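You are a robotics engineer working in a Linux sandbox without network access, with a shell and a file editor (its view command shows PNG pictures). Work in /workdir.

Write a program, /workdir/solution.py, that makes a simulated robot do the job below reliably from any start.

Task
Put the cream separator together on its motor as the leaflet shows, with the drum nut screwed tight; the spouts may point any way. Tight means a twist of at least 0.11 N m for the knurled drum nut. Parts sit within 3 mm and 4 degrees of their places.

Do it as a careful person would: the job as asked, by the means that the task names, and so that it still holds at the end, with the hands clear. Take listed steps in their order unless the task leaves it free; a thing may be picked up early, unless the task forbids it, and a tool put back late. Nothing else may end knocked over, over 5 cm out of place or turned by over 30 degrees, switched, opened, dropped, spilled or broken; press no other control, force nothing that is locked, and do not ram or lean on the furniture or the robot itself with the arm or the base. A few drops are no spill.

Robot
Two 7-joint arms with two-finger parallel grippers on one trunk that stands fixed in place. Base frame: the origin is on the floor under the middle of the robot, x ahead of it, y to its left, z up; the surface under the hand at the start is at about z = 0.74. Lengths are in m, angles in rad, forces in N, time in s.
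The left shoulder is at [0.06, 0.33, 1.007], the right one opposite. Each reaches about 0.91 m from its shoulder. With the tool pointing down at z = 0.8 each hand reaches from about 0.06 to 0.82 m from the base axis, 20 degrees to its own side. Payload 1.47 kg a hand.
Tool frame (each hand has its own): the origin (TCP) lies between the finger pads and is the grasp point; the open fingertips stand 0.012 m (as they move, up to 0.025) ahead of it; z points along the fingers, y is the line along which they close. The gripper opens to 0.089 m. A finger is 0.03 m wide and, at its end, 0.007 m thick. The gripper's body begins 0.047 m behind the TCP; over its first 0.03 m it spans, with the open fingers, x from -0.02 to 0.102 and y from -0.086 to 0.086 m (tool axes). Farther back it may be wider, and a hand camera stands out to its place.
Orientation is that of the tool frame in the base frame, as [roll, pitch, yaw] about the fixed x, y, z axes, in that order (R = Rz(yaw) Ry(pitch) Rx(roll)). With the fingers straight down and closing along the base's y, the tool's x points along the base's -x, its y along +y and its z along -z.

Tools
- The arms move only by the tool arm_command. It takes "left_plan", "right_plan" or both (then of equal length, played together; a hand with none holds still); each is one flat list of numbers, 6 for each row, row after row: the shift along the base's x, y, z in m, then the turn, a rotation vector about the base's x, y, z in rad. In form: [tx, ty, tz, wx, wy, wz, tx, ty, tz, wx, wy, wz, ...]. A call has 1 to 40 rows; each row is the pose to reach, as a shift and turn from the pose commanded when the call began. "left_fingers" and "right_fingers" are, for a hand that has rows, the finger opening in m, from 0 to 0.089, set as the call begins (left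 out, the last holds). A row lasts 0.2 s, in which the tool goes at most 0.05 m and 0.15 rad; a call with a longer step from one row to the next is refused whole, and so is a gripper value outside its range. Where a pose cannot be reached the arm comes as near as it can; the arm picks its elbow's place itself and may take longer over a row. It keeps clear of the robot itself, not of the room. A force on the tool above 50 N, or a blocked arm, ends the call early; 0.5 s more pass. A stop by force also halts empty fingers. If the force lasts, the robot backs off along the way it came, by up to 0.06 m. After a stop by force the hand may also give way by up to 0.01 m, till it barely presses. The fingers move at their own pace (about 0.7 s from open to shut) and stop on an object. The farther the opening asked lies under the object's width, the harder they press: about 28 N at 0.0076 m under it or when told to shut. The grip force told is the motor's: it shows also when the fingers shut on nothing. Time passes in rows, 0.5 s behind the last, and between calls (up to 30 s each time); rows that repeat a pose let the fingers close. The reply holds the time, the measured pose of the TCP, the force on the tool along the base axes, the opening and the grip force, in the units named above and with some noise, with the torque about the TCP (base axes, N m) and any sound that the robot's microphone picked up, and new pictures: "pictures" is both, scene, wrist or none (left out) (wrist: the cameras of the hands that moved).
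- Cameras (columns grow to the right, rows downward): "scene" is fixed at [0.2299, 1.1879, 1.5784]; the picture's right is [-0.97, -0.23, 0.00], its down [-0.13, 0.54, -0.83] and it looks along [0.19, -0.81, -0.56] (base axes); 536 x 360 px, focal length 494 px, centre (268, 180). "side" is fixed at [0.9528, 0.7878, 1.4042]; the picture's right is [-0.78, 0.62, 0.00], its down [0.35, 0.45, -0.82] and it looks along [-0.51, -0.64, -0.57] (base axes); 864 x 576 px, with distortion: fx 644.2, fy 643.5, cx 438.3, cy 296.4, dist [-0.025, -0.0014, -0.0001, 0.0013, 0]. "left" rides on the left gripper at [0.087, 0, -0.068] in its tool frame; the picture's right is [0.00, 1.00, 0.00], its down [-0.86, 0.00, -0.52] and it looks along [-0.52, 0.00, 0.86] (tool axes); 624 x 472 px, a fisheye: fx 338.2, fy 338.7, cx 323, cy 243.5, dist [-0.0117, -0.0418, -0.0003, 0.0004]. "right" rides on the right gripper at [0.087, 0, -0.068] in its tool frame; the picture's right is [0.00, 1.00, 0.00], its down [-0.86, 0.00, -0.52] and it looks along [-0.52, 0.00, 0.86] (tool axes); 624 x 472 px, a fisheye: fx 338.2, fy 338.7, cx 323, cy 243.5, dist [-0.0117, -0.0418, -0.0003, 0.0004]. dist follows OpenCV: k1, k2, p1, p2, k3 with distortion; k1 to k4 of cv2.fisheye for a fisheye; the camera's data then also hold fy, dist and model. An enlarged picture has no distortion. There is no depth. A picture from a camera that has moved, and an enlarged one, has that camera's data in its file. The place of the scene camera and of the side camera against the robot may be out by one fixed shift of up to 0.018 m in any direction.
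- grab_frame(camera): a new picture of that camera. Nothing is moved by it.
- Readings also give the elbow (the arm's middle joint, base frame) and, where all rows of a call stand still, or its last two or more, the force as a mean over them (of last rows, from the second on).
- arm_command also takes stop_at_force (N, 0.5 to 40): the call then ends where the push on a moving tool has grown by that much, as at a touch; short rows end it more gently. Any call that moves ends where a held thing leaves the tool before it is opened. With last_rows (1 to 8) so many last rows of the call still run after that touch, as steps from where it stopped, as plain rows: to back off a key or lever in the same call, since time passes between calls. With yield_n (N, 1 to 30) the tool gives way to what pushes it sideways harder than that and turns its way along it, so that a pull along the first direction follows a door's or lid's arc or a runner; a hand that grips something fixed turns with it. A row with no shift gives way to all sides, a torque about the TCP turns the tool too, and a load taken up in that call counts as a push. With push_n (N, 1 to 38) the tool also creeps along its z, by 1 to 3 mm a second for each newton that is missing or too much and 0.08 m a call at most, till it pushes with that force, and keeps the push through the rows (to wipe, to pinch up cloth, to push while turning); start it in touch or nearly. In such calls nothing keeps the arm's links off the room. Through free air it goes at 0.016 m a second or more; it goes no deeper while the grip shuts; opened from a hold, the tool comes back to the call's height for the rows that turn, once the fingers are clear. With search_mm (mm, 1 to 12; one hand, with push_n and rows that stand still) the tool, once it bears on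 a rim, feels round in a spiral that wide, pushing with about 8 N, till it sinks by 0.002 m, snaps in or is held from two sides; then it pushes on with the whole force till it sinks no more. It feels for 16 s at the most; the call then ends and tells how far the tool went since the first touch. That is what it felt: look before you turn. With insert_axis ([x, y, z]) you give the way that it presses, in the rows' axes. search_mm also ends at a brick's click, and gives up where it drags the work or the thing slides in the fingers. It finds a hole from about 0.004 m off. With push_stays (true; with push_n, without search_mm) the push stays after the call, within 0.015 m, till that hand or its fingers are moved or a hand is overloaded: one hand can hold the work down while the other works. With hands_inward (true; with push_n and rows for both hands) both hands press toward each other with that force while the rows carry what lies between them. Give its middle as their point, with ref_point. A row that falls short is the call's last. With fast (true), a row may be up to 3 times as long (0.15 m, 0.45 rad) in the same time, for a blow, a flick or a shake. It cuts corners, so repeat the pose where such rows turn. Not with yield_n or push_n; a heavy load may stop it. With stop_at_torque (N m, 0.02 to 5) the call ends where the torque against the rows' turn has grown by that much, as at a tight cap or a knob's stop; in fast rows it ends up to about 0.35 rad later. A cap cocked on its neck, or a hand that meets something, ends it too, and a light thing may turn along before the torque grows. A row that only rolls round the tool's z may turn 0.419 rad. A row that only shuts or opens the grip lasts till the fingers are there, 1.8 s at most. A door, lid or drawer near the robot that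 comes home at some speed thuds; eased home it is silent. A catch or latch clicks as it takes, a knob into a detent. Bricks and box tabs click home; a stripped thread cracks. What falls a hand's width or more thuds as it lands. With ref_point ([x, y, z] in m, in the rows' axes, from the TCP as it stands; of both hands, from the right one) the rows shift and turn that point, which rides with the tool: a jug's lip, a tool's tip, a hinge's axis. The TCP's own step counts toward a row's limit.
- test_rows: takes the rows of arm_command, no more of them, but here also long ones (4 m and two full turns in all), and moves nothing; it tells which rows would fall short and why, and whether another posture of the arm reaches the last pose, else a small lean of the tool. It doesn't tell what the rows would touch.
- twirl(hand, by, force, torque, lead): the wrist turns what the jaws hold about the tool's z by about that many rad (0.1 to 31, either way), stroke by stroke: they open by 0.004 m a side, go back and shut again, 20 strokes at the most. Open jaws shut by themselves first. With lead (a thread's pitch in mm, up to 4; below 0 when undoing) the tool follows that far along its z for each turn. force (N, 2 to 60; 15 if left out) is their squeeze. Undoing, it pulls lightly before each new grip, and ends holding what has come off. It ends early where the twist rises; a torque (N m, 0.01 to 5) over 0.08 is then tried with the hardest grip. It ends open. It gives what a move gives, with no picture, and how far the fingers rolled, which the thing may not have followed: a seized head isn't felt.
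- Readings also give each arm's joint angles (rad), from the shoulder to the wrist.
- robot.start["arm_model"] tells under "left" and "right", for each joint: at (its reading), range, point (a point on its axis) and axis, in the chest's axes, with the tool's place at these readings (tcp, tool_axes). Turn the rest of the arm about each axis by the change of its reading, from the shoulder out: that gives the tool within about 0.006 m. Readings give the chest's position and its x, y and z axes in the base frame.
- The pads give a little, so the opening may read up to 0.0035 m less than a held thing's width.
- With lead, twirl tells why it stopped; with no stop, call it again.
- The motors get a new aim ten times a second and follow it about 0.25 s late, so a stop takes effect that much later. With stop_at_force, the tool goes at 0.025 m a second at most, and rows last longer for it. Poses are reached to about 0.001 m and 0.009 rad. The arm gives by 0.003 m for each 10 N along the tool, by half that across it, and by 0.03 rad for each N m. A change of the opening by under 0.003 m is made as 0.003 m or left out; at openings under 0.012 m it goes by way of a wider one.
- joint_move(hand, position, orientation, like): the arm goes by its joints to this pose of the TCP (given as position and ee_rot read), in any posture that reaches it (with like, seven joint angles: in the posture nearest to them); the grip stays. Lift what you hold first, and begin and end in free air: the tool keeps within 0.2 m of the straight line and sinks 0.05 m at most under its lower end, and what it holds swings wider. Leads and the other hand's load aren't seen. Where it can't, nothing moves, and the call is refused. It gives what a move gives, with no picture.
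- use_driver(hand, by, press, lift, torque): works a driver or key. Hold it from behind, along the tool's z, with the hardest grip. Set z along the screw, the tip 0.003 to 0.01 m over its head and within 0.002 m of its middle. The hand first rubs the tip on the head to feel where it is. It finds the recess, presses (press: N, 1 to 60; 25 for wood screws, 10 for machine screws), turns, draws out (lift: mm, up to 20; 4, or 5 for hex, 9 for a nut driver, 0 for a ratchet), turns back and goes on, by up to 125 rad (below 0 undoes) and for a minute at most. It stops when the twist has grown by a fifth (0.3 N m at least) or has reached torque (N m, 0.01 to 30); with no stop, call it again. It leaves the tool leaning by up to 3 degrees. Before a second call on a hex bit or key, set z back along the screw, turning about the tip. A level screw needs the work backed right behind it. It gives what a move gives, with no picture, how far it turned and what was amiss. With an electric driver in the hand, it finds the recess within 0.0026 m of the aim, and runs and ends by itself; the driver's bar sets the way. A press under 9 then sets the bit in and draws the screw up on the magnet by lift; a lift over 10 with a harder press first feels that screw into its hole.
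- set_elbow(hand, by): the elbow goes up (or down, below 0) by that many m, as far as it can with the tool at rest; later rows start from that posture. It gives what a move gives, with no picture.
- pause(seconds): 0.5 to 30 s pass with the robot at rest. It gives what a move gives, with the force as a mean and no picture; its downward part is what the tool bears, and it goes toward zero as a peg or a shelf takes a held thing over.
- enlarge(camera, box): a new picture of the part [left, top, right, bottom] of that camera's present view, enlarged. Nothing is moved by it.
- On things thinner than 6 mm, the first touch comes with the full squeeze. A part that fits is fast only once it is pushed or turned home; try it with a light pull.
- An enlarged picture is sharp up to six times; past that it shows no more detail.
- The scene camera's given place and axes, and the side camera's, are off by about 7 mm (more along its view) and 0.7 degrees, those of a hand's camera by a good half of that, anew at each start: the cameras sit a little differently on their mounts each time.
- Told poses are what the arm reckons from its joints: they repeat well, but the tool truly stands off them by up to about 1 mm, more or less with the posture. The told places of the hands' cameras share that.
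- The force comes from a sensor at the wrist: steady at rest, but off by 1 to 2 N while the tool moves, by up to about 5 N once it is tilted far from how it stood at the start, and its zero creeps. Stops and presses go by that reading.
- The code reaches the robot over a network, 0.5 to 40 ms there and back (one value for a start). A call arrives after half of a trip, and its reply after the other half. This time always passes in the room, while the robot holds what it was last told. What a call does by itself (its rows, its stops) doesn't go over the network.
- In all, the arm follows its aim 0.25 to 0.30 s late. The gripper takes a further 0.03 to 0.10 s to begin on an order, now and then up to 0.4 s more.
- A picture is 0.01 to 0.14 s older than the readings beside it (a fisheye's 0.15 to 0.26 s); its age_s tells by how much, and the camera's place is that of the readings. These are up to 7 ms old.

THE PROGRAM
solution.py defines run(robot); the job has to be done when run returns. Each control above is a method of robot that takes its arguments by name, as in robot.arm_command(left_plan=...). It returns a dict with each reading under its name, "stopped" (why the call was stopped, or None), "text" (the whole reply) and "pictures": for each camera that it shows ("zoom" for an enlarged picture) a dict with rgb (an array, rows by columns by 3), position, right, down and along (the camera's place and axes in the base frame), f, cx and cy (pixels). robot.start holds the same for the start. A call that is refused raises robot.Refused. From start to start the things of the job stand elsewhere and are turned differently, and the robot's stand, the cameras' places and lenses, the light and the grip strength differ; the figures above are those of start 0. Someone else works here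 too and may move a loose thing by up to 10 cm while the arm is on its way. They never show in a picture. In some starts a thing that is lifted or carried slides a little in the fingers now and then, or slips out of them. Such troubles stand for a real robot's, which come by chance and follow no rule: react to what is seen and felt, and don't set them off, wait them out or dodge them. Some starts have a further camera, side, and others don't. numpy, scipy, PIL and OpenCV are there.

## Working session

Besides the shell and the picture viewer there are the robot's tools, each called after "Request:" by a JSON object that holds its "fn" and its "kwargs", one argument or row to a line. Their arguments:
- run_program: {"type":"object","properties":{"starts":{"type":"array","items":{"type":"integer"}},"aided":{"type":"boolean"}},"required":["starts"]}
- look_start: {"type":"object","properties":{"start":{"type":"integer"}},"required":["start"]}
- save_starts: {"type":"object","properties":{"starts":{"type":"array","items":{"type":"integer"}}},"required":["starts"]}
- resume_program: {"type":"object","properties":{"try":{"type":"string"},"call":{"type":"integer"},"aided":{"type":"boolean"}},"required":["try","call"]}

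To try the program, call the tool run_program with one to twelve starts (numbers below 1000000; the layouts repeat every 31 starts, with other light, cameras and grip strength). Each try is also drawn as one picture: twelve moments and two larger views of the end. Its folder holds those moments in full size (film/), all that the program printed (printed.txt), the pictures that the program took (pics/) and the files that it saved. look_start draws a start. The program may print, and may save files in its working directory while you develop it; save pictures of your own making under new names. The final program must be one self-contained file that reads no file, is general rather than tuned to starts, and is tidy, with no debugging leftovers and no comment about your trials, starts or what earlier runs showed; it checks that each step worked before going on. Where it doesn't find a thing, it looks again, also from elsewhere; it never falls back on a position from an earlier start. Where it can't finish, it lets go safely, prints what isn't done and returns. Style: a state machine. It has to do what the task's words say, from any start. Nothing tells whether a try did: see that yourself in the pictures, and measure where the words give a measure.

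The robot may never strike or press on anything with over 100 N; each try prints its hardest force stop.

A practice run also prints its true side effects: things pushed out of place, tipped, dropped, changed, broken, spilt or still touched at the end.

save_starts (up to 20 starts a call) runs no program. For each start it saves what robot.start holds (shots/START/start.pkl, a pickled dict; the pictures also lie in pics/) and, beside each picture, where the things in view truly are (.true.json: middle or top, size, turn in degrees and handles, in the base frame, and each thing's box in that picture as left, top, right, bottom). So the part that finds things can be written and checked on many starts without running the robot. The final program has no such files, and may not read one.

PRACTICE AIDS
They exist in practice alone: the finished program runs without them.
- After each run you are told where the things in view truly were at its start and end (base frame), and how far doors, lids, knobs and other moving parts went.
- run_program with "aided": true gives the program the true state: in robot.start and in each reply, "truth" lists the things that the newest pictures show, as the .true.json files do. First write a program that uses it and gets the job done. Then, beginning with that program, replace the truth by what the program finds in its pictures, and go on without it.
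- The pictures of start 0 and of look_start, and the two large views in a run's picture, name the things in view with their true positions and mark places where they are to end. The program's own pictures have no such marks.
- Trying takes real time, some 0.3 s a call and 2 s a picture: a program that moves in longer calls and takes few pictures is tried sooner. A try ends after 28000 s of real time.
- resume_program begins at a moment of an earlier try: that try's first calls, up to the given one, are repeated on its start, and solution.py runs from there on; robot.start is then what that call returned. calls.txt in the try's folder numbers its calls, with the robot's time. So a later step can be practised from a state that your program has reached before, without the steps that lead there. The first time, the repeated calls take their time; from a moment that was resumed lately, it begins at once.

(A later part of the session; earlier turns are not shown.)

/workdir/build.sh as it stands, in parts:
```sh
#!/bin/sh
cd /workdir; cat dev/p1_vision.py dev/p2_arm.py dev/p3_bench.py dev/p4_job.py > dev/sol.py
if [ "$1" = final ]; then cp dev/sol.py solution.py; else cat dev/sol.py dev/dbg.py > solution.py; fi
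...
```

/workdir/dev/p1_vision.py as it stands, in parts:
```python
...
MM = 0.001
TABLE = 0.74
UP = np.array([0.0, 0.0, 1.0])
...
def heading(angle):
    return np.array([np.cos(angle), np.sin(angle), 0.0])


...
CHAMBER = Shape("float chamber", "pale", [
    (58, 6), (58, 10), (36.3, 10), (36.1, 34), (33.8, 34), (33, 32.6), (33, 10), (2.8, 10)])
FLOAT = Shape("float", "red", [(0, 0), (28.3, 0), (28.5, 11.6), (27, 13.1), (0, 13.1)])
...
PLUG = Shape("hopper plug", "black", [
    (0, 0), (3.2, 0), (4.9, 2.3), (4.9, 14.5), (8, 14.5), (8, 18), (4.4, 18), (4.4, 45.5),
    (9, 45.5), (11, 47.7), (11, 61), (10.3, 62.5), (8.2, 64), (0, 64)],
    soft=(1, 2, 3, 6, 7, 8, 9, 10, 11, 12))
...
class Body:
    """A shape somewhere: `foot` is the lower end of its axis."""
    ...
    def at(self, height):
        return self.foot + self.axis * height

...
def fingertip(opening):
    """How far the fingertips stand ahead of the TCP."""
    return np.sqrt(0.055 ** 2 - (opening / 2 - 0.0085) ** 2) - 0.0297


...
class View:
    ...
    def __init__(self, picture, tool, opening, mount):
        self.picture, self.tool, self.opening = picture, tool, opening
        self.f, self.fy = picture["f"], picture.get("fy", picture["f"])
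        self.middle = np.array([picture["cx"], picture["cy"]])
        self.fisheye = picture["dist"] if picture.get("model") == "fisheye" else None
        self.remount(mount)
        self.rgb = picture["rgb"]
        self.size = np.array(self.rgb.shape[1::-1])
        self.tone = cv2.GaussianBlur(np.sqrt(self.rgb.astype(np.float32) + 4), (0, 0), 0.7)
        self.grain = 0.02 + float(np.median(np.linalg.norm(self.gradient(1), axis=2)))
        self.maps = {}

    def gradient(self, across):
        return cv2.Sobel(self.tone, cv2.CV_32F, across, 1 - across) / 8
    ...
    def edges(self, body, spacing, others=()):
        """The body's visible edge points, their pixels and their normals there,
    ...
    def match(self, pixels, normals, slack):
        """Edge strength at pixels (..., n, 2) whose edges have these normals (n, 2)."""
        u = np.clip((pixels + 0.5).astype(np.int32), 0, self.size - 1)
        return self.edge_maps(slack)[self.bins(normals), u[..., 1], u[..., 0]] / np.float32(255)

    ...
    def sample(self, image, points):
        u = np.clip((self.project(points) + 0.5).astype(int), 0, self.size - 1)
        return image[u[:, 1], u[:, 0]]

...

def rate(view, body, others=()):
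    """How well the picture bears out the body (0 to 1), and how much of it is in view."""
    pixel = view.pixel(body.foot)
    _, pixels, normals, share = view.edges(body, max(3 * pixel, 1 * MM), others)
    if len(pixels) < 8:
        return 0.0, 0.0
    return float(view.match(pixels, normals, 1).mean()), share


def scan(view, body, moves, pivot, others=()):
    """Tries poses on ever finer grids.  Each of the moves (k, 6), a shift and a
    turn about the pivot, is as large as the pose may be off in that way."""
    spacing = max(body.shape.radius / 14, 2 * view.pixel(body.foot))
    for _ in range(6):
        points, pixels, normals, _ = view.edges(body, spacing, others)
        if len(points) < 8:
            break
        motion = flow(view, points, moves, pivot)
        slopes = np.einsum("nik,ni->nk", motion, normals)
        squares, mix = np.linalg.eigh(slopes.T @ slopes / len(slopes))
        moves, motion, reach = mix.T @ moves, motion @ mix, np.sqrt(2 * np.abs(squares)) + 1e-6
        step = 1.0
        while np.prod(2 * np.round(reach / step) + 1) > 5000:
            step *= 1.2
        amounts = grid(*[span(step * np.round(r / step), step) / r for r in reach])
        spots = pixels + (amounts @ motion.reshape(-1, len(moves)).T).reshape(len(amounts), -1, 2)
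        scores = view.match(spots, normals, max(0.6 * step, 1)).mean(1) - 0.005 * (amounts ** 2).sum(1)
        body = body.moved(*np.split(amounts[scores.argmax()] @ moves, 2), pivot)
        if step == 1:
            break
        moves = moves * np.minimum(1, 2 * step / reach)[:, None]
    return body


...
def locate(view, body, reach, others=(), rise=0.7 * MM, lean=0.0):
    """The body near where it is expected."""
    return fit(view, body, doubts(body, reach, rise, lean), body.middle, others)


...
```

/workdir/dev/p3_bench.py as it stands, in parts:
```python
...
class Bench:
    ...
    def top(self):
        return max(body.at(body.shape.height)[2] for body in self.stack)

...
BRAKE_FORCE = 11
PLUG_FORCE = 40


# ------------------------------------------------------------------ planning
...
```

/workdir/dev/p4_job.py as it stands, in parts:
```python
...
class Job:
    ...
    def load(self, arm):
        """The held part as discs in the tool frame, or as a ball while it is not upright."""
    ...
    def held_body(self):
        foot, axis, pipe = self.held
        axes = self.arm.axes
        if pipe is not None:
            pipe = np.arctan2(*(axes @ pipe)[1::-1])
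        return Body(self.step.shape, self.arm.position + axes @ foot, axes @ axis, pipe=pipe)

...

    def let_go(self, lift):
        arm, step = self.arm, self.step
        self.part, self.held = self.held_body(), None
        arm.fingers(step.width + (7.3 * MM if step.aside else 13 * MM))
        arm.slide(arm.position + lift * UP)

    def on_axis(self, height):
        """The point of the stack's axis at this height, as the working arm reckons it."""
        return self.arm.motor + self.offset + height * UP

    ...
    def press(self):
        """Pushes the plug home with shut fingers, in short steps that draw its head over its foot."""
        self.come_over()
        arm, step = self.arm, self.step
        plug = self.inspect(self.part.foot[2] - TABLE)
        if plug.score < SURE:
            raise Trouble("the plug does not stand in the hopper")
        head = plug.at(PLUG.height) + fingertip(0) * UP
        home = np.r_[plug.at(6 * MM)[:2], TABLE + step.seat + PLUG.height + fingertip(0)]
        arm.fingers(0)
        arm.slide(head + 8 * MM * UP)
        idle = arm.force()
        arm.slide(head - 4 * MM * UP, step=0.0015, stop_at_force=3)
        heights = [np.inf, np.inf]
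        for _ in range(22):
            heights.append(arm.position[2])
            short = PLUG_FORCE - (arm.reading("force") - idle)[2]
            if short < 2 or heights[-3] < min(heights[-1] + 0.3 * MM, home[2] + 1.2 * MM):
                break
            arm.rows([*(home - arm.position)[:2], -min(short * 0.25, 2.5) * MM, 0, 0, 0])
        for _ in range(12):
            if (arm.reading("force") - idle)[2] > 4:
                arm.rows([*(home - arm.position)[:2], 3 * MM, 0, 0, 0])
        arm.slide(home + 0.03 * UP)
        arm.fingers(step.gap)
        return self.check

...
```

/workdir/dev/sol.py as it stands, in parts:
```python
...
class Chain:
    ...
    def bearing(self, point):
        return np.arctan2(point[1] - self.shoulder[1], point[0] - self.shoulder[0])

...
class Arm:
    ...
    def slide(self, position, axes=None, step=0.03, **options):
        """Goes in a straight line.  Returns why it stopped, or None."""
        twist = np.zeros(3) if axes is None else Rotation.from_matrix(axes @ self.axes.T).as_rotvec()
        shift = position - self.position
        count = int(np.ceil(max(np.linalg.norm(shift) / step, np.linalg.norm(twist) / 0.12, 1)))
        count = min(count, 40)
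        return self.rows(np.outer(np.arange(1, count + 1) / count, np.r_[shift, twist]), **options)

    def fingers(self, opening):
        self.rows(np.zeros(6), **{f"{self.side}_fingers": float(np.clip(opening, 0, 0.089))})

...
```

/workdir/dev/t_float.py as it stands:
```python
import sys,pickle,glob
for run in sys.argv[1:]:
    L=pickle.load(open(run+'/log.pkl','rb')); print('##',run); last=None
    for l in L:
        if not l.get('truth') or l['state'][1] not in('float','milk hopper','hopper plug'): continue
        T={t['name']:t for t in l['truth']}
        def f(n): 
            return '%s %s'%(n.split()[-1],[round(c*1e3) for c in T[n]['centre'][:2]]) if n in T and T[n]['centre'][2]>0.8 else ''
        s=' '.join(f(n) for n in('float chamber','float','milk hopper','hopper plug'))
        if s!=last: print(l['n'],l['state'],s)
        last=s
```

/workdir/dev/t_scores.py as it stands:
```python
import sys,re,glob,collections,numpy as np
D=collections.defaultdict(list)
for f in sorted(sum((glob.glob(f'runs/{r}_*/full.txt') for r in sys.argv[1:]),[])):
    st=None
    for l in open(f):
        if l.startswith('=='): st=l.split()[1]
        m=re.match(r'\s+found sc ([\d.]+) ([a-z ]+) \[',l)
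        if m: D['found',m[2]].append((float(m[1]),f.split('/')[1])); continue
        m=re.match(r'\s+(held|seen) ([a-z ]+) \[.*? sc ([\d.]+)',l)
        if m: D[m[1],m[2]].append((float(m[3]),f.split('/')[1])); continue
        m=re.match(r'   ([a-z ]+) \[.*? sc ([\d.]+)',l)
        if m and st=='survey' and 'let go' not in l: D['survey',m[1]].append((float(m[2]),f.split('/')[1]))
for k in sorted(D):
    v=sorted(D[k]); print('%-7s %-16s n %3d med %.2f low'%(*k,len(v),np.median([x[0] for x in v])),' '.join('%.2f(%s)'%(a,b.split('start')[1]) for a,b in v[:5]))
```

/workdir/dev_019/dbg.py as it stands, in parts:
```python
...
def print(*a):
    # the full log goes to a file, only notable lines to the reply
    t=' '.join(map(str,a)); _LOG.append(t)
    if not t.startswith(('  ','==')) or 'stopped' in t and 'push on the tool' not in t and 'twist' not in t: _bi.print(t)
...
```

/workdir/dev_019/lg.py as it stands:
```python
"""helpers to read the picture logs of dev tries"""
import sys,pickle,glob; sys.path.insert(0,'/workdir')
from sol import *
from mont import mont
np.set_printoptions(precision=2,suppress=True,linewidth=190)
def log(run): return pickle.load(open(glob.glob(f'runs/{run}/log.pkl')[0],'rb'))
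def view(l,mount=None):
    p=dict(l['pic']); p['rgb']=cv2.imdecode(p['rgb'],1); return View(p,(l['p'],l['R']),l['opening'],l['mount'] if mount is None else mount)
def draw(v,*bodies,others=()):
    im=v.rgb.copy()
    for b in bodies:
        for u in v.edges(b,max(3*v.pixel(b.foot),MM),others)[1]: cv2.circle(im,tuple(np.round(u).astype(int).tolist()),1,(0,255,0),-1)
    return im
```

```bash
cd /workdir && python3 - <<'EOF'
p='dev/p1_vision.py'; s=open(p).read()
s=s.replace("(33, 32.6), (33, 10), (2.8, 10)])","(33, 32.6), (33, 10), (2.8, 10)],\n    soft=(4, 6))")
s=s.replace('''        self.maps = {}

    def gradient''','''        self.glare = cv2.erode((self.rgb.min(2) > 250).astype(np.uint8), np.ones((5, 5), np.uint8))
        self.maps = {}

    def gradient''')
old=s[s.index("def rate("):s.index("def scan(")]
new='''def rate(view, body, others=()):
    """How well the picture bears out the body (0 to 1), and how much of it is in view.
    A pale body's edges do not count against it where the picture is overexposed."""
    pixel = view.pixel(body.foot)
    points, pixels, normals, share = view.edges(body, max(3 * pixel, 1 * MM), others)
    if len(pixels) < 8:
        return 0.0, 0.0
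    blind = min(view.sample(view.glare, points).mean(), 0.3) * (body.shape.tint == "pale")
    return float(view.match(pixels, normals, 1).mean() / (1 - blind)), share


'''
s=s.replace(old,new)
open(p,'w').write(s)
p='dev/p4_job.py'; s=open(p).read()
old=s[s.index("    def let_go(self"):s.index("    def on_axis(")]
new='''    def let_go(self, lift):
        """Opens the fingers and raises them by `lift`, and at least over the part's top."""
        arm, step = self.arm, self.step
        self.part, self.held = self.held_body(), None
        arm.fingers(step.width + (7.3 * MM if step.aside else 13 * MM))
        arm.slide(arm.position + max(lift, step.shape.height - step.tips + 0.015) * UP)

'''
s=s.replace(old,new)
open(p,'w').write(s)
EOF
./build.sh; cat > /tmp/a.py <<'EOF'
import sys; sys.path.insert(0,'/workdir/dev')
from lg import *
import os
for run in sorted(glob.glob('runs/020_*'))+sorted(glob.glob('runs/016_*')):
    L=log(os.path.basename(run)); o=[]
    for l in L:
        if l['state'][1]=='float chamber' and l['state'][0] in('check','seat','approach','revisit') and l['pic'] and l['pic'].get('model')!='fisheye':
            v=view(l); t=[t for t in l['truth'] if t['name']=='float chamber'][0]
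            b=Body(CHAMBER,[*t['centre'][:2],t['foot_top_z'][0]]); 
            CHAMBER.soft=(); r0=locate(v,b,2.5*MM,[],rise=2*MM,lean=0.03); CHAMBER.soft=(4,6); r=locate(v,b,2.5*MM,[],rise=2*MM,lean=0.03)
            o.append('%s %.2f>%.2f d%.1f z%.1f>%.1f t%.1f>%.1f'%(l['state'][0][:2],r0.score,r.score,np.linalg.norm((r.foot-r0.foot)[:2])*1e3,(r0.foot-b.foot)[2]*1e3,(r.foot-b.foot)[2]*1e3,np.degrees(r0.tilt),np.degrees(r.tilt)))
    print(run[5:],' | '.join(o[:5]))
EOF
OMP_NUM_THREADS=1 python3 /tmp/a.py
```

```text
020_start65 ap 0.75>0.80 d0.0 z0.0>0.1 t0.1>0.3 | se 0.67>0.72 d0.2 z-0.2>-0.1 t1.3>0.5 | ch 0.70>0.75 d0.0 z0.1>0.0 t0.4>0.5
020_start70 ap 0.74>0.80 d0.0 z0.1>0.1 t0.1>0.1 | se 0.70>0.80 d0.2 z0.0>0.1 t1.5>0.2 | ch 0.71>0.79 d0.0 z0.1>0.1 t0.1>0.1
020_start74 ap 0.80>0.85 d0.0 z-0.1>-0.2 t0.2>0.2 | se 0.70>0.77 d0.0 z-0.4>-0.4 t0.3>0.3 | ch 0.71>0.77 d0.0 z-0.1>-0.1 t0.4>0.3
020_start78 ap 0.80>0.84 d0.0 z-0.1>-0.1 t0.2>0.2 | ap 0.80>0.83 d0.1 z0.2>0.1 t0.2>0.2 | se 0.76>0.83 d0.1 z-0.0>-0.0 t0.3>0.4 | ch 0.74>0.81 d0.0 z-0.1>-0.2 t0.4>0.3
020_start81 ap 0.78>0.84 d0.0 z-0.1>0.0 t0.3>0.0 | se 0.70>0.76 d0.0 z-0.1>-0.1 t0.2>0.1 | ch 0.69>0.77 d0.1 z-0.0>0.0 t0.3>0.1 | ch 0.70>0.75 d0.1 z0.0>-0.1 t0.1>0.4
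020_start83 ap 0.75>0.82 d0.0 z0.0>-0.0 t0.2>0.2 | se 0.69>0.76 d0.0 z0.6>0.6 t0.2>0.2 | ch 0.68>0.77 d0.0 z-0.2>-0.2 t0.2>0.2
020_start87 ap 0.75>0.80 d0.0 z0.0>-0.0 t0.2>0.1 | se 0.69>0.75 d0.0 z0.7>0.7 t0.3>0.3 | ch 0.65>0.74 d0.0 z0.3>0.2 t0.2>0.2
020_start88 ap 0.74>0.81 d0.0 z-0.0>-0.0 t0.1>0.1 | se 0.73>0.79 d0.0 z0.2>0.2 t0.1>0.1 | ch 0.71>0.80 d0.0 z-0.0>-0.0 t0.1>0.1
020_start89 ap 0.82>0.86 d0.0 z-0.1>-0.2 t0.1>0.1 | se 0.77>0.82 d0.0 z0.2>0.2 t0.2>0.2 | ch 0.74>0.80 d0.0 z-0.0>-0.1 t0.2>0.2
020_start90 ap 0.81>0.85 d0.0 z-0.1>-0.1 t0.3>0.2 | se 0.72>0.80 d0.0 z-0.3>-0.3 t0.2>0.3 | ch 0.78>0.82 d0.0 z0.1>0.1 t0.3>0.2 | re 0.76>0.79 d0.0 z-0.1>-0.1 t0.3>0.3 | ap 0.79>0.83 d0.0 z0.2>0.2 t0.3>0.3
016_start40 ap 0.80>0.85 d0.0 z-0.1>-0.2 t0.3>0.3 | se 0.75>0.80 d0.0 z-0.2>-0.3 t0.2>0.2 | ch 0.73>0.81 d0.0 z0.0>-0.0 t0.2>0.2
016_start44 ap 0.80>0.86 d0.0 z0.2>0.1 t0.3>0.3 | se 0.72>0.75 d0.0 z-0.1>-0.1 t0.1>0.1 | ch 0.73>0.77 d0.0 z0.0>-0.0 t0.3>0.3
016_start45 ap 0.83>0.87 d0.0 z0.3>0.2 t0.1>0.1 | se 0.79>0.84 d0.0 z0.1>0.1 t0.2>0.2 | ch 0.80>0.84 d0.0 z0.4>0.4 t0.2>0.1
016_start46 ap 0.77>0.81 d0.0 z-0.2>-0.3 t0.3>0.3 | se 0.73>0.77 d0.0 z0.4>0.3 t0.1>0.0 | ch 0.72>0.79 d0.0 z-0.3>-0.3 t0.3>0.3
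016_start48 ap 0.80>0.85 d0.0 z0.5>0.4 t0.2>0.2 | se 0.75>0.79 d0.0 z0.4>0.4 t1.1>1.1 | ch 0.74>0.80 d0.0 z0.1>0.1 t0.3>0.3
016_start49 ap 0.80>0.86 d0.1 z0.0>0.1 t0.2>0.2 | se 0.70>0.76 d0.0 z0.5>0.5 t0.0>0.1 | ch 0.74>0.79 d0.0 z0.3>0.2 t0.3>0.2
016_start51 
016_start53 ap 0.75>0.80 d0.0 z-0.4>-0.4 t0.1>0.1 | se 0.67>0.70 d0.0 z-0.5>-0.6 t0.1>0.1 | ch 0.70>0.76 d0.0 z-0.3>-0.4 t0.1>0.1
016_start54 ap 0.81>0.86 d0.0 z-0.0>-0.1 t0.3>0.2 | se 0.69>0.77 d0.0 z0.5>0.5 t0.2>0.1 | ch 0.72>0.79 d0.0 z0.1>0.0 t0.3>0.2
016_start55 ap 0.73>0.78 d0.0 z0.1>0.1 t0.2>0.2 | se 0.69>0.77 d0.0 z-0.1>-0.1 t0.2>0.2 | ch 0.64>0.75 d0.2 z-0.2>-0.2 t1.1>0.1
```

```bash
cd /workdir && cat > dev/t_moves.py <<'EOF'
"""true movements of things other than the part in work, between pictures"""
import sys,pickle,glob,numpy as np
N={'knurled drum nut':'drum nut'}
for run in sorted(sum((glob.glob(f'runs/{r}*') for r in sys.argv[1:]),[])):
    try: L=pickle.load(open(run+'/log.pkl','rb'))
    except Exception: continue
    last={}; out=[]
    for l in L:
        for t in l.get('truth') or []:
            nm=N.get(t['name'],t['name']); c=np.array(t['centre'])
            if nm=='drum cone':
                ks=[k for k in last if k.startswith(nm)]; near=[k for k in ks if np.linalg.norm(last[k][0]-c)<0.008]
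                key=min(near,key=lambda k:np.linalg.norm(last[k][0]-c)) if near else nm+str(len(ks))
            else: key=nm
            if key in last:
                c0,y0,n0,s0=last[key]; d=np.linalg.norm(c-c0)*1e3; dy=abs((t['yaw']-y0+180)%360-180)
                if (d>1.9 or dy>4) and nm not in(l['state'][1],s0[1]) and not(nm.startswith('drum') and d<1.9 and c[2]>0.8):
                    out.append('   %s moved %.1f mm %.0f deg z%.0f between %d %s and %d %s'%(nm,d,dy,c[2]*1e3,n0,s0,l['n'],l['state']))
            last[key]=c,t['yaw'],l['n'],l['state']
    print(run); print('\n'.join(out))
EOF
python3 dev/t_moves.py 020 016
```

```text
runs/016_start40
   milk hopper moved 2.0 mm 0 deg z935 between 397 ('press', 'hopper plug') and 427 ('check', 'hopper plug')
runs/016_start44

runs/016_start45
   skim milk spout moved 3.0 mm 3 deg z842 between 258 ('seat', 'cream spout') and 265 ('check', 'cream spout')
   cream spout moved 2.2 mm 1 deg z868 between 389 ('check', 'milk hopper') and 395 ('approach', 'hopper plug')
   float chamber moved 2.0 mm 2 deg z895 between 389 ('check', 'milk hopper') and 395 ('approach', 'hopper plug')
   float moved 2.2 mm 2 deg z894 between 389 ('check', 'milk hopper') and 395 ('approach', 'hopper plug')
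runs/016_start46

runs/016_start48
   separator leaflet moved 6.7 mm 1 deg z873 between 166 ('survey', 'drum hood') and 178 ('approach', 'drum hood')
   drum hood moved 2.2 mm 12 deg z840 between 232 ('seat', 'drum nut') and 268 ('check', 'drum nut')
   float chamber moved 2.2 mm 0 deg z895 between 397 ('check', 'milk hopper') and 403 ('approach', 'hopper plug')
   float moved 2.2 mm 1 deg z894 between 397 ('check', 'milk hopper') and 403 ('approach', 'hopper plug')
runs/016_start49

runs/016_start51
   drum cone moved 2.0 mm 84 deg z846 between 187 ('check', 'drum nut') and 222 ('check', 'drum nut')
runs/016_start53

runs/016_start54
   milk hopper moved 2.0 mm 0 deg z935 between 439 ('centre', 'hopper plug') and 445 ('check', 'hopper plug')
runs/016_start55
   float chamber moved 2.0 mm 0 deg z895 between 394 ('press', 'hopper plug') and 422 ('check', 'hopper plug')
   float moved 2.0 mm 0 deg z894 between 394 ('press', 'hopper plug') and 422 ('check', 'hopper plug')
   milk hopper moved 2.0 mm 0 deg z935 between 394 ('press', 'hopper plug') and 422 ('check', 'hopper plug')
runs/020_start65
   float moved 3.2 mm 3 deg z894 between 403 ('check', 'milk hopper') and 408 ('approach', 'hopper plug')
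   milk hopper moved 2.0 mm 0 deg z935 between 456 ('centre', 'hopper plug') and 462 ('check', 'hopper plug')
runs/020_start70

runs/020_start74
   cream spout moved 2.0 mm 1 deg z868 between 360 ('check', 'milk hopper') and 367 ('approach', 'hopper plug')
   float chamber moved 2.2 mm 1 deg z895 between 360 ('check', 'milk hopper') and 367 ('approach', 'hopper plug')
   float moved 2.0 mm 2 deg z894 between 360 ('check', 'milk hopper') and 367 ('approach', 'hopper plug')
runs/020_start78
   float chamber moved 2.2 mm 1 deg z895 between 397 ('seat', 'milk hopper') and 404 ('check', 'milk hopper')
   float chamber moved 2.8 mm 0 deg z895 between 441 ('press', 'hopper plug') and 468 ('check', 'hopper plug')
runs/020_start81
   cream spout moved 2.0 mm 1 deg z868 between 384 ('check', 'milk hopper') and 392 ('approach', 'hopper plug')
   float chamber moved 3.2 mm 1 deg z895 between 384 ('check', 'milk hopper') and 392 ('approach', 'hopper plug')
runs/020_start83
   drum base moved 2.0 mm 8 deg z842 between 187 ('seat', 'drum nut') and 220 ('check', 'drum nut')
runs/020_start87
   drum cone moved 2.0 mm 13 deg z846 between 160 ('grip', 'drum hood') and 168 ('revisit', 'drum hood')
   drum cone moved 2.0 mm 4 deg z826 between 200 ('seat', 'drum nut') and 233 ('check', 'drum nut')
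   float chamber moved 2.8 mm 0 deg z895 between 397 ('press', 'hopper plug') and 425 ('check', 'hopper plug')
   milk hopper moved 2.2 mm 0 deg z935 between 397 ('press', 'hopper plug') and 425 ('check', 'hopper plug')
runs/020_start88
   skim milk spout moved 2.2 mm 1 deg z842 between 379 ('check', 'milk hopper') and 385 ('approach', 'hopper plug')
   float moved 2.0 mm 0 deg z894 between 379 ('check', 'milk hopper') and 385 ('approach', 'hopper plug')
runs/020_start89
   float moved 3.2 mm 2 deg z894 between 402 ('check', 'milk hopper') and 409 ('approach', 'hopper plug')
   milk hopper moved 2.2 mm 0 deg z935 between 482 ('centre', 'hopper plug') and 488 ('check', 'hopper plug')
runs/020_start90
   skim milk spout moved 2.8 mm 3 deg z842 between 382 ('centre', 'float chamber') and 388 ('check', 'float chamber')
```

```bash
cd /workdir && sed -n '/approach drum hood/,/approach drum nut/p' runs/016_start48/full.txt | cut -c1-200; cat > dev/t_press.py <<'EOF'
import sys,pickle,glob,re,numpy as np
np.set_printoptions(precision=1,suppress=True)
for run in sorted(sum((glob.glob(f'runs/{r}*') for r in sys.argv[1:]),[])):
    L=pickle.load(open(run+'/log.pkl','rb')); txt=open(run+'/full.txt').read()
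    if '== press' not in txt: continue
    seen=re.findall(r'seen hopper plug \[(.*?)\] tilt (\S+).*?err \[(.*?)\]',txt[txt.index('== press'):])
    k=[i for i,l in enumerate(L) if l['state'][0]=='press'][0]; a,b=L[k],L[k+1]
    T=lambda l,n:np.array([t['centre'][:2] for t in l['truth'] if t['name']==n] or [[np.nan]*2])[0]*1e3
    e=[np.array(s[2].split(),float) for s in seen]; sh=np.array([0.06,0.33 if a['hand']=='left' else -0.33]); r=a['p'][:2]-sh; r/=np.linalg.norm(r); M=np.array([r,[-r[1],r[0]]])
    m=np.round((T(a,'milk hopper')-[35,25])/50)*50+[35,25]
    print(run[5:],a['hand'],'phi %.1f'%np.arctan2(a['R'][1,0],a['R'][0,0]),'z0 %.0f'%float(seen[0][0].split()[2]),'tilt',seen[0][1],'before',e[0][:2],'drag(rad,tan)',M@(e[1]-e[0])[:2],'| end',*['%s %s'%(n.split()[-1],T(L[-1],n)-m) for n in('float chamber','float','milk hopper','hopper plug')])
EOF
python3 dev/t_press.py 016 020
```

```text
== approach drum hood call 146 t 220 cpu 40
   found drum hood [545.4  32.7 739.8] tilt 0.0 sc 0.00 true [545.  32.] foot 740 tilt 0 yaw 49.0
   [159 arm_command stopped: stopped in row 3 (right hand): the held thing left the tool; the commanded pose is now the measured one]
grip: stopped in row 3 (right hand): the held thing left the tool; the commanded pose is now the measured one
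== recover drum hood call 159 t 237 cpu 40
== survey drum hood call 160 t 238 cpu 40
   milk hopper [ 616.  -458.8  740. ] tilt 0.6 sc 0.86 true [ 614. -460.] foot 740 tilt 0 yaw -174.0
   cream spout [ 464.3 -188.9  740. ] tilt 0.0 sc 0.85 pipe 156 true [ 463.2 -189.4] foot 740 tilt 0 yaw 155.0
   float chamber [ 434.7 -500.5  740.1] tilt 0.1 sc 0.83 true [ 433. -503.] foot 740 tilt 0 yaw -22.0
   skim milk spout [676.3 304.6 740. ] tilt 0.2 sc 0.81 pipe 123 true [676.8 304.6] foot 740 tilt 0 yaw 122.0
   drum hood [840.1 -78.1 740. ] tilt 0.1 sc 0.51 true [531.  59.] foot 740 tilt 0 yaw 48.0
   float [694.1  14.4 740. ] tilt 0.0 sc 0.80 true [695.  14.] foot 740 tilt 0 yaw 1.0
   drum nut [378.9 343.5 740. ] tilt 0.0 sc 0.93 true [380. 343.] foot 740 tilt 0 yaw 56.0
   hopper plug [ 692.6 -155.9  740. ] tilt 0.0 sc 0.81 true [ 692. -158.] foot 740 tilt 0 yaw 91.0
   round block [ 686.1 -227.4  740. ] tilt 0.1 sc 0.87 true [ 685. -230.] foot 740 tilt 0 yaw -90.0
   sides [-0.62  0.62] back [0.15 0.15 0.42 0.42 0.42 0.23 0.23 0.22 0.22 0.42 0.42 0.42 0.42 0.15]
   plan right lean 0.62 side 0 phi 0.6 0.5
== approach drum hood call 173 t 251 cpu 57
     locate sc 0.25 [0.68 8.07 0.15] tilt 1.2
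approach: the drum hood is not under the hand
== recover drum hood call 179 t 273 cpu 57
== survey drum hood call 180 t 274 cpu 57
   milk hopper [ 616.  -458.7  740. ] tilt 0.6 sc 0.85 true [ 614. -460.] foot 740 tilt 0 yaw -174.0
   cream spout [ 463.1 -188.2  740. ] tilt 0.1 sc 0.85 pipe 153 true [ 463.2 -189.4] foot 740 tilt 0 yaw 155.0
   float chamber [ 434.6 -500.4  740.1] tilt 0.1 sc 0.82 true [ 433. -503.] foot 740 tilt 0 yaw -22.0
   skim milk spout [676.2 304.4 740. ] tilt 0.2 sc 0.81 pipe 123 true [676.8 304.6] foot 740 tilt 0 yaw 122.0
   drum hood [529.8  58.6 740. ] tilt 0.1 sc 0.79 true [531.  59.] foot 740 tilt 0 yaw 48.0
   float [694.3  14.1 740. ] tilt 0.0 sc 0.80 true [695.  14.] foot 740 tilt 0 yaw 1.0
   drum nut [378.9 343.3 740. ] tilt 0.0 sc 0.93 true [380. 343.] foot 740 tilt 0 yaw 56.0
   hopper plug [ 692.7 -156.   740. ] tilt 0.0 sc 0.85 true [ 692. -158.] foot 740 tilt 0 yaw 91.0
   round block [ 686.2 -227.1  740. ] tilt 0.1 sc 0.88 true [ 685. -230.] foot 740 tilt 0 yaw -90.0
   sides [-0.62  0.62] back [0.15 0.15 0.42 0.42 0.42 0.24 0.23 0.23 0.22 0.42 0.42 0.42 0.42 0.15]
   plan right lean 0 side 0 phi 0.1 0.2
== approach drum hood call 192 t 286 cpu 73
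   found drum hood [530.6  59.4 739.9] tilt 0.0 sc 0.00 true [531.  59.] foot 740 tilt 0 yaw 48.0
   held drum hood [585.2 -73.4 900.2] tilt 0.2 sc 0.83 slid(tool) [ 0.04 -0.72 -0.77] open 30.4 true [585. -74.] foot 900 tilt 0 yaw 51.0
   let go at drum hood [584.5 -73.8 812. ] tilt 0.2 sc 0.00 seat 812
   seen drum hood [585.  -73.9 811.6] tilt 0.1 sc 0.85 err [-0.05  0.19 -0.43] true [585. -74.] foot 812 tilt 0 yaw 50.0
   plan left lean 0 side 0 phi -0.3 -0.4
== approach drum nut call 217 t 335 cpu 74
016_start40 left phi -0.6 z0 927 tilt 0.4 before [0.  1.5] drag(rad,tan) [-0.2  0.1] | end chamber [0. 2.] float [-1.  2.] hopper [1. 1.] plug [1. 1.]
016_start44 left phi -0.5 z0 928 tilt 0.2 before [0.6 0.2] drag(rad,tan) [-1.2  0. ] | end chamber [-1.  0.] float [-2.  1.] hopper [0. 1.] plug [0. 1.]
016_start45 left phi -0.4 z0 928 tilt 2.7 before [-0.1 -0.2] drag(rad,tan) [0.3 0.4] | end chamber [1. 0.] float [1. 1.] hopper [0. 0.] plug [1. 0.]
016_start46 left phi -0.5 z0 928 tilt 0.1 before [0.7 0.7] drag(rad,tan) [-1.3 -0.7] | end chamber [0. 0.] float [-1.  1.] hopper [0. 1.] plug [0. 1.]
016_start48 right phi 0.5 z0 928 tilt 0.1 before [ 0.2 -1.1] drag(rad,tan) [0.2 0.4] | end chamber [ 0. -1.] float [ 0. -1.] hopper [ 0. -1.] plug [1. 0.]
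016_start49 left phi -0.4 z0 928 tilt 0.1 before [ 0.3 -0.1] drag(rad,tan) [-0.5  0.2] | end chamber [0. 1.] float [0. 1.] hopper [0. 0.] plug [0. 0.]
016_start53 left phi -0.6 z0 928 tilt 0.5 before [0.6 0.7] drag(rad,tan) [-0.3  0.3] | end chamber [0. 1.] float [-1.  1.] hopper [1. 1.] plug [1. 1.]
016_start54 right phi 0.5 z0 928 tilt 0.1 before [ 0.8 -0.2] drag(rad,tan) [-1.8 -1. ] | end chamber [0. 0.] float [-1. -2.] hopper [0. 1.] plug [1. 1.]
016_start55 left phi -0.6 z0 928 tilt 0.4 before [ 0.2 -0.6] drag(rad,tan) [-0.9  1.2] | end chamber [0. 1.] float [0. 2.] hopper [0. 1.] plug [1. 1.]
020_start65 left phi -0.4 z0 928 tilt 0.2 before [1.2 0.7] drag(rad,tan) [-1.   0.2] | end chamber [0. 0.] float [ 0. -2.] hopper [0. 0.] plug [ 1. -1.]
020_start70 left phi -0.4 z0 927 tilt 0.1 before [ 0.2 -0.2] drag(rad,tan) [-0.7  0.4] | end chamber [0. 0.] float [0. 0.] hopper [0. 0.] plug [0. 0.]
020_start74 left phi -0.6 z0 928 tilt 0.6 before [-0.   1.4] drag(rad,tan) [0.6 0.8] | end chamber [1. 2.] float [-1. -1.] hopper [0. 1.] plug [1. 1.]
020_start78 left phi -0.4 z0 924 tilt 0.4 before [-0.8  1. ] drag(rad,tan) [-0.8  0.3] | end chamber [0. 2.] float [-2.  1.] hopper [0. 1.] plug [1. 1.]
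020_start81 left phi -0.6 z0 928 tilt 0.1 before [0.9 0.8] drag(rad,tan) [-0.4 -0.2] | end chamber [1. 2.] float [ 0. -1.] hopper [0. 1.] plug [1. 1.]
020_start83 left phi -0.5 z0 924 tilt 0.4 before [0.  0.6] drag(rad,tan) [-1.1 -0.3] | end chamber [-1.  1.] float [-2.  1.] hopper [-1.  0.] plug [-1. -1.]
020_start87 left phi -0.4 z0 928 tilt 0.2 before [ 0.2 -1.1] drag(rad,tan) [-1.3  0.4] | end chamber [-1.  0.] float [-2.  1.] hopper [-1. -1.] plug [0. 0.]
020_start88 left phi -0.5 z0 928 tilt 0.2 before [-0.6  0.2] drag(rad,tan) [ 0.1 -0.6] | end chamber [-1.  0.] float [-1. -2.] hopper [-1.  0.] plug [0. 0.]
020_start89 left phi -0.4 z0 928 tilt 0.5 before [-0.9  0.5] drag(rad,tan) [-0.7  0.2] | end chamber [-1.  0.] float [ 0. -3.] hopper [ 0. -1.] plug [ 0. -1.]
020_start90 right phi 0.5 z0 928 tilt 0.3 before [ 0.7 -0.6] drag(rad,tan) [-0.1 -0.4] | end chamber [0. 0.] float [0. 0.] hopper [1. 1.] plug [1. 1.]
```

```bash
cd /workdir && cat runs/020_*/full.txt runs/016_*/full.txt | grep "^   \[" | sed 's/\[[0-9]* /[/; s/[0-9.]\+/N/g' | sort | uniq -c | sort -rn | cut -c1-250 | head -30; sed -n '/approach drum nut/,/approach skim/p' runs/020_start70/full.txt | cut -c1-250
```

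```text
     63    [twirl ['strokes: N']]
     19    [twirl stopped: the twist at the wrist rose to the torque asked for]
      4    [arm_command stopped: stopped in row N (right hand): the held thing left the tool; the commanded pose is now the measured one]
      2    [joint_move stopped: stopped (left hand): the held thing left the tool; the commanded pose is now the measured one]
      2    [arm_command stopped: stopped in row N (left hand): the held thing left the tool; the commanded pose is now the measured one]
      1    [twirl stopped: the grip shut on nothing]
      1    [joint_move stopped: stopped (right hand): the held thing left the tool; the commanded pose is now the measured one]
      1    [joint_move ['heard: thud']]
== approach drum nut call 175 t 263 cpu 44
   found sc 0.83 drum nut [382.6 273.  740. ] tilt 0.0 sc 0.00 true [383. 274.] foot 740 tilt 0 yaw 98.0
   held drum nut [584.2 123.9 900. ] tilt 0.1 sc 0.73 slid(tool) [-0.17 -0.55 -0.34] open 30.3 true [585. 125.] foot 900 tilt 0 yaw 87.0
   let go at drum nut [584.3 123.9 878.9] tilt 0.2 sc 0.00 seat 879
== tighten drum nut call 195 t 286 cpu 45
   [215 twirl ['strokes: 5']]
   [217 twirl ['strokes: 5']]
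   [219 twirl stopped: the twist at the wrist rose to the torque asked for]
   [219 twirl ['strokes: 4']]
   seen drum nut [584.3 124.  869.4] tilt 0.4 sc 0.78 err [0.   0.49 0.43] true [585. 125.] foot 869 tilt 0 yaw 81.0
   plan left lean 0 side 1 phi -1.1 1.1
== approach skim milk spout call 223 t 451 cpu 46
```

```bash
cd /workdir && python3 - <<'EOF'
p='dev/p4_job.py'; s=open(p).read()
s=s.replace('''        home = np.r_[plug.at(6 * MM)[:2], TABLE + step.seat + PLUG.height + fingertip(0)]
''','''        home = np.r_[plug.at(6 * MM)[:2], TABLE + step.seat + PLUG.height + fingertip(0)] \\
            + SAG * heading(arm.chain.bearing(head))
''')
open(p,'w').write(s)
p='dev/p3_bench.py'; s=open(p).read()
s=s.replace("PLUG_FORCE = 40\n","PLUG_FORCE = 40\nSAG = 0.6 * MM      # how far that force draws the fingertips toward the shoulder\n")
open(p,'w').write(s)
EOF
./build.sh; cat dev/e8.py; echo ------; cat dev/t_mc.py; echo -----; cat dev/t_turn3.py; python3 -c "import mujoco" ; python3 -c "import pybullet"
```

```text
# ---- experiment: let parts fall on purpose and see how the recovery copes
def _fall(job,rng,mode):
    arm=job.arm; b=job.held_body()
    if mode=='tilt':
        for k in range(30):
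            lean=rng.uniform(0.9,1.25); phi=arm.chain.bearing(b.foot)+rng.uniform(-2,2)
            A=attitude(phi,lean+0.0); pos=np.r_[arm.position[:2],TABLE+rng.uniform(0.08,0.13)]
            if abs(lean-job.plan.lean)>0.8 and job.planner.route(arm,pos,A,job.load(arm)): job.travel(arm,pos,A); break
    else:
        a=rng.uniform(0,7); r=rng.uniform(0.03,0.065) if mode=='motor' else rng.uniform(0.07,0.16)
        pose=job.upright_pose(job.on_axis(job.bench.top+0.025-TABLE)+r*heading(a),job.plan.place)
        if job.planner.route(arm,*pose,job.load(arm)): job.travel(arm,*pose)
    b=job.held_body(); arm.fingers(job.step.gap+0.012); arm.slide(arm.position+0.04*UP); arm.fingers(0); arm.look()
    print('DROPPED',mode,_b(b),'->',_truth(job,b.shape,b.foot))
def run(robot):
    job=_G['job']=Job(robot); rng=np.random.default_rng(int(abs(robot.start['left_position'][0]*1e4+robot.start['pictures']['left']['f']*1e3)))
    carry0=Job.carry; todo={}
    kind='A' if rng.uniform()<0.55 else 'B'; print('kind',kind)
    class Done(Exception): pass
    def carry(self):
        sh=self.step.shape
        if sh in todo: _fall(self,rng,todo.pop(sh))
        elif kind=='A': raise Done
        return carry0(self)
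    Job.carry=carry
    try:
        if kind=='B':
            todo.update({sh:('motor' if rng.uniform()<0.6 else 'near') for sh in (CONE,HOOD,NUT,FLOAT,PLUG) if rng.uniform()<0.6 or sh is NUT})
            job.run()
        else:
            job.find_motor(); job.calibrate(); job.survey()
            for sh in [list(GIRTHS)[k] for k in rng.permutation(6)[:4]]:
                todo[sh]='tilt'; job.steps.sort(key=lambda s:s.shape is not sh); job.troubles=3; job.failed=[]; job.clues=[]; job.bench.doubted=[]; job.part=None
                state=job.choose
                while state:
                    try: state=state()
                    except Trouble as t:
                        print(state.__name__,t); job.troubles+=1; state=job.recover if job.troubles<=12 else None
                    except Done:
                        print('RECOVERED',sh.name,'troubles',job.troubles-3); job.troubles=0
                        try: job.set_down()
                        except Trouble as t: print('T',t)
                        break
                else: print('FAILED',sh.name)
            job.finish()
    finally:
        print('END t %.0f cpu %.0f'%(job.link.readings['time'],_time.process_time())); pickle.dump(_G['log'],open('log.pkl','wb')); open('full.txt','w').write('\n'.join(_LOG)+'\n')
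------
"""the next part displaced at random: how often is there no plan?"""
import sys; sys.path.insert(0,'/workdir/dev')
from t_plan import *
import sol,copy; sol.print=lambda *a:None
rng=np.random.default_rng(int(sys.argv[1])); bad=tot=0
for n in map(int,sys.argv[2:]):
    j=setup(n); B=j.bench; f=B.motor.foot; snaps=[]
    ch=j.choose
    def choose():
        snaps.append((list(j.steps),list(B.loose),list(B.stack))); return ch()
    j.choose=choose; play(j); j.choose=ch
    for steps,loose,stack in snaps:
        for rep in range(2 if len(steps)>7 else 5):
            st=steps[0]; b=min([x for x in loose if x.shape is st.shape],key=lambda x:apart(x.foot,f))
            for _ in range(50):
                c=b.moved(rng.uniform(0.04,0.1)*heading(rng.uniform(0,7))); d=c.foot-f
                if -0.24+st.shape.radius<d[0]<0.22-st.shape.radius and abs(d[1])<0.5 and apart(c.foot,f)>0.085+st.shape.radius and all(apart(c.foot,x.foot)>x.shape.radius+st.shape.radius+0.012 for x in loose if x is not b): break
            else: continue
            j.steps=list(steps); B.loose=[x for x in loose if x is not b]+[c]; B.stack=list(stack); j.troubles=0; tot+=1
            for a in j.arms: setq(a,a.chain.solve(*a.parking))
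            j.steps=j.steps[:1]; o=play(j)
            if any('**' in x for x in o): bad+=1
            if any('**' in x or 'SHIFT' in x for x in o): print(n,f[:2].round(3),st.shape.name,(d[:2]*1e3).round(),o,flush=True)
print(bad,'of',tot)
-----
import sys; sys.path.insert(0,'/workdir/dev')
from t_plan import *
import sol; sol.print=lambda *a:None
np.set_printoptions(precision=3,suppress=True,linewidth=200)
rng=np.random.default_rng(1)
r0=Planner.route
def route(s,arm,p,A,load=None):
    try: return r0(s,arm,p,A,load)
    except Trouble:
        q=arm.chain.solve(p,A); o=s.other(arm)
        print('   NOWAY load',load is not None,'start',s.bench.clearance(arm.chain.balls(arm.joints,arm.opening,load)),'goal',s.bench.clearance(arm.chain.balls(q,arm.opening,load)),'\n   q0',arm.joints,'\n   q1',q, 'lean0 %.1f lean1 %.1f'%(np.arccos(-arm.axes[2,2]),np.arccos(-A[2,2])),arm.position,p)
        for level in (0.92,1.02,1.13):
            stops=s.climb(arm,arm.position,arm.axes,level,0)+s.climb(arm,p,A,level,0)[::-1]+[(p,A,q)]
            qs=[arm.joints]+[x[2] for x in stops]
            print('     ',level,len(stops),[np.round(s.lack_of_room(arm,[x,y],load),3) for x,y in zip(qs,qs[1:])])
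        raise
Planner.route=route
for sh,tilt in ((HOOD,1.57),(NUT,1.57),(FLOAT,1.55),(PLUG,1.48),(BASE,1.96)):
    for rep in range(10):
        j=setup(int(rng.integers(31))); B=j.bench; k=[s.shape for s in STEPS].index(sh); f=B.motor.foot
        for s in STEPS[:k]: B.loose.remove([x for x in B.loose if x.shape is s.shape][0]); B.stack.append(Body(s.shape,f+s.home*UP))
        j.steps=STEPS[k:]; b=[x for x in B.loose if x.shape is sh][0]; B.loose.remove(b)
        ax=np.sin(tilt)*heading(rng.uniform(0,7))+np.cos(tilt)*UP; c=Body(sh,b.foot-ax*sh.height/2,ax); c=c.moved((TABLE-c.points()[:,2].min())*UP); B.loose.append(c)
        for a in j.arms: setq(a,a.chain.solve(*a.parking))
        try:
            j.choose(); p=j.plan; a=p.arm; st=p.step
            if p.body is not c: print('room'); continue
            pos,A=st.grip(c,p.pick,p.lean,p.side); a.link.readings[a.side+'_opening']=st.gap; j.travel(a,pos+st.hover(c),A); B.loose.remove(c); j.hold(c.moved(st.hover(c))); a.link.readings[a.side+'_opening']=st.width; rest(j)
            print(sh.name,'%s%.1f/%d->%.0fdeg,%.0fmm'%(a.side[0],p.lean,p.side,np.degrees(j.rested.tilt),(j.rested.points()[:,2].min()-TABLE-0.05)*1e3))
        except Trouble as e: print(sh.name,'**',e,(c.middle-f)[:2],c.axis)Traceback (most recent call last):
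  File "<string>", line 1, in <module>
    import pybullet
ModuleNotFoundError: No module named 'pybullet'
```

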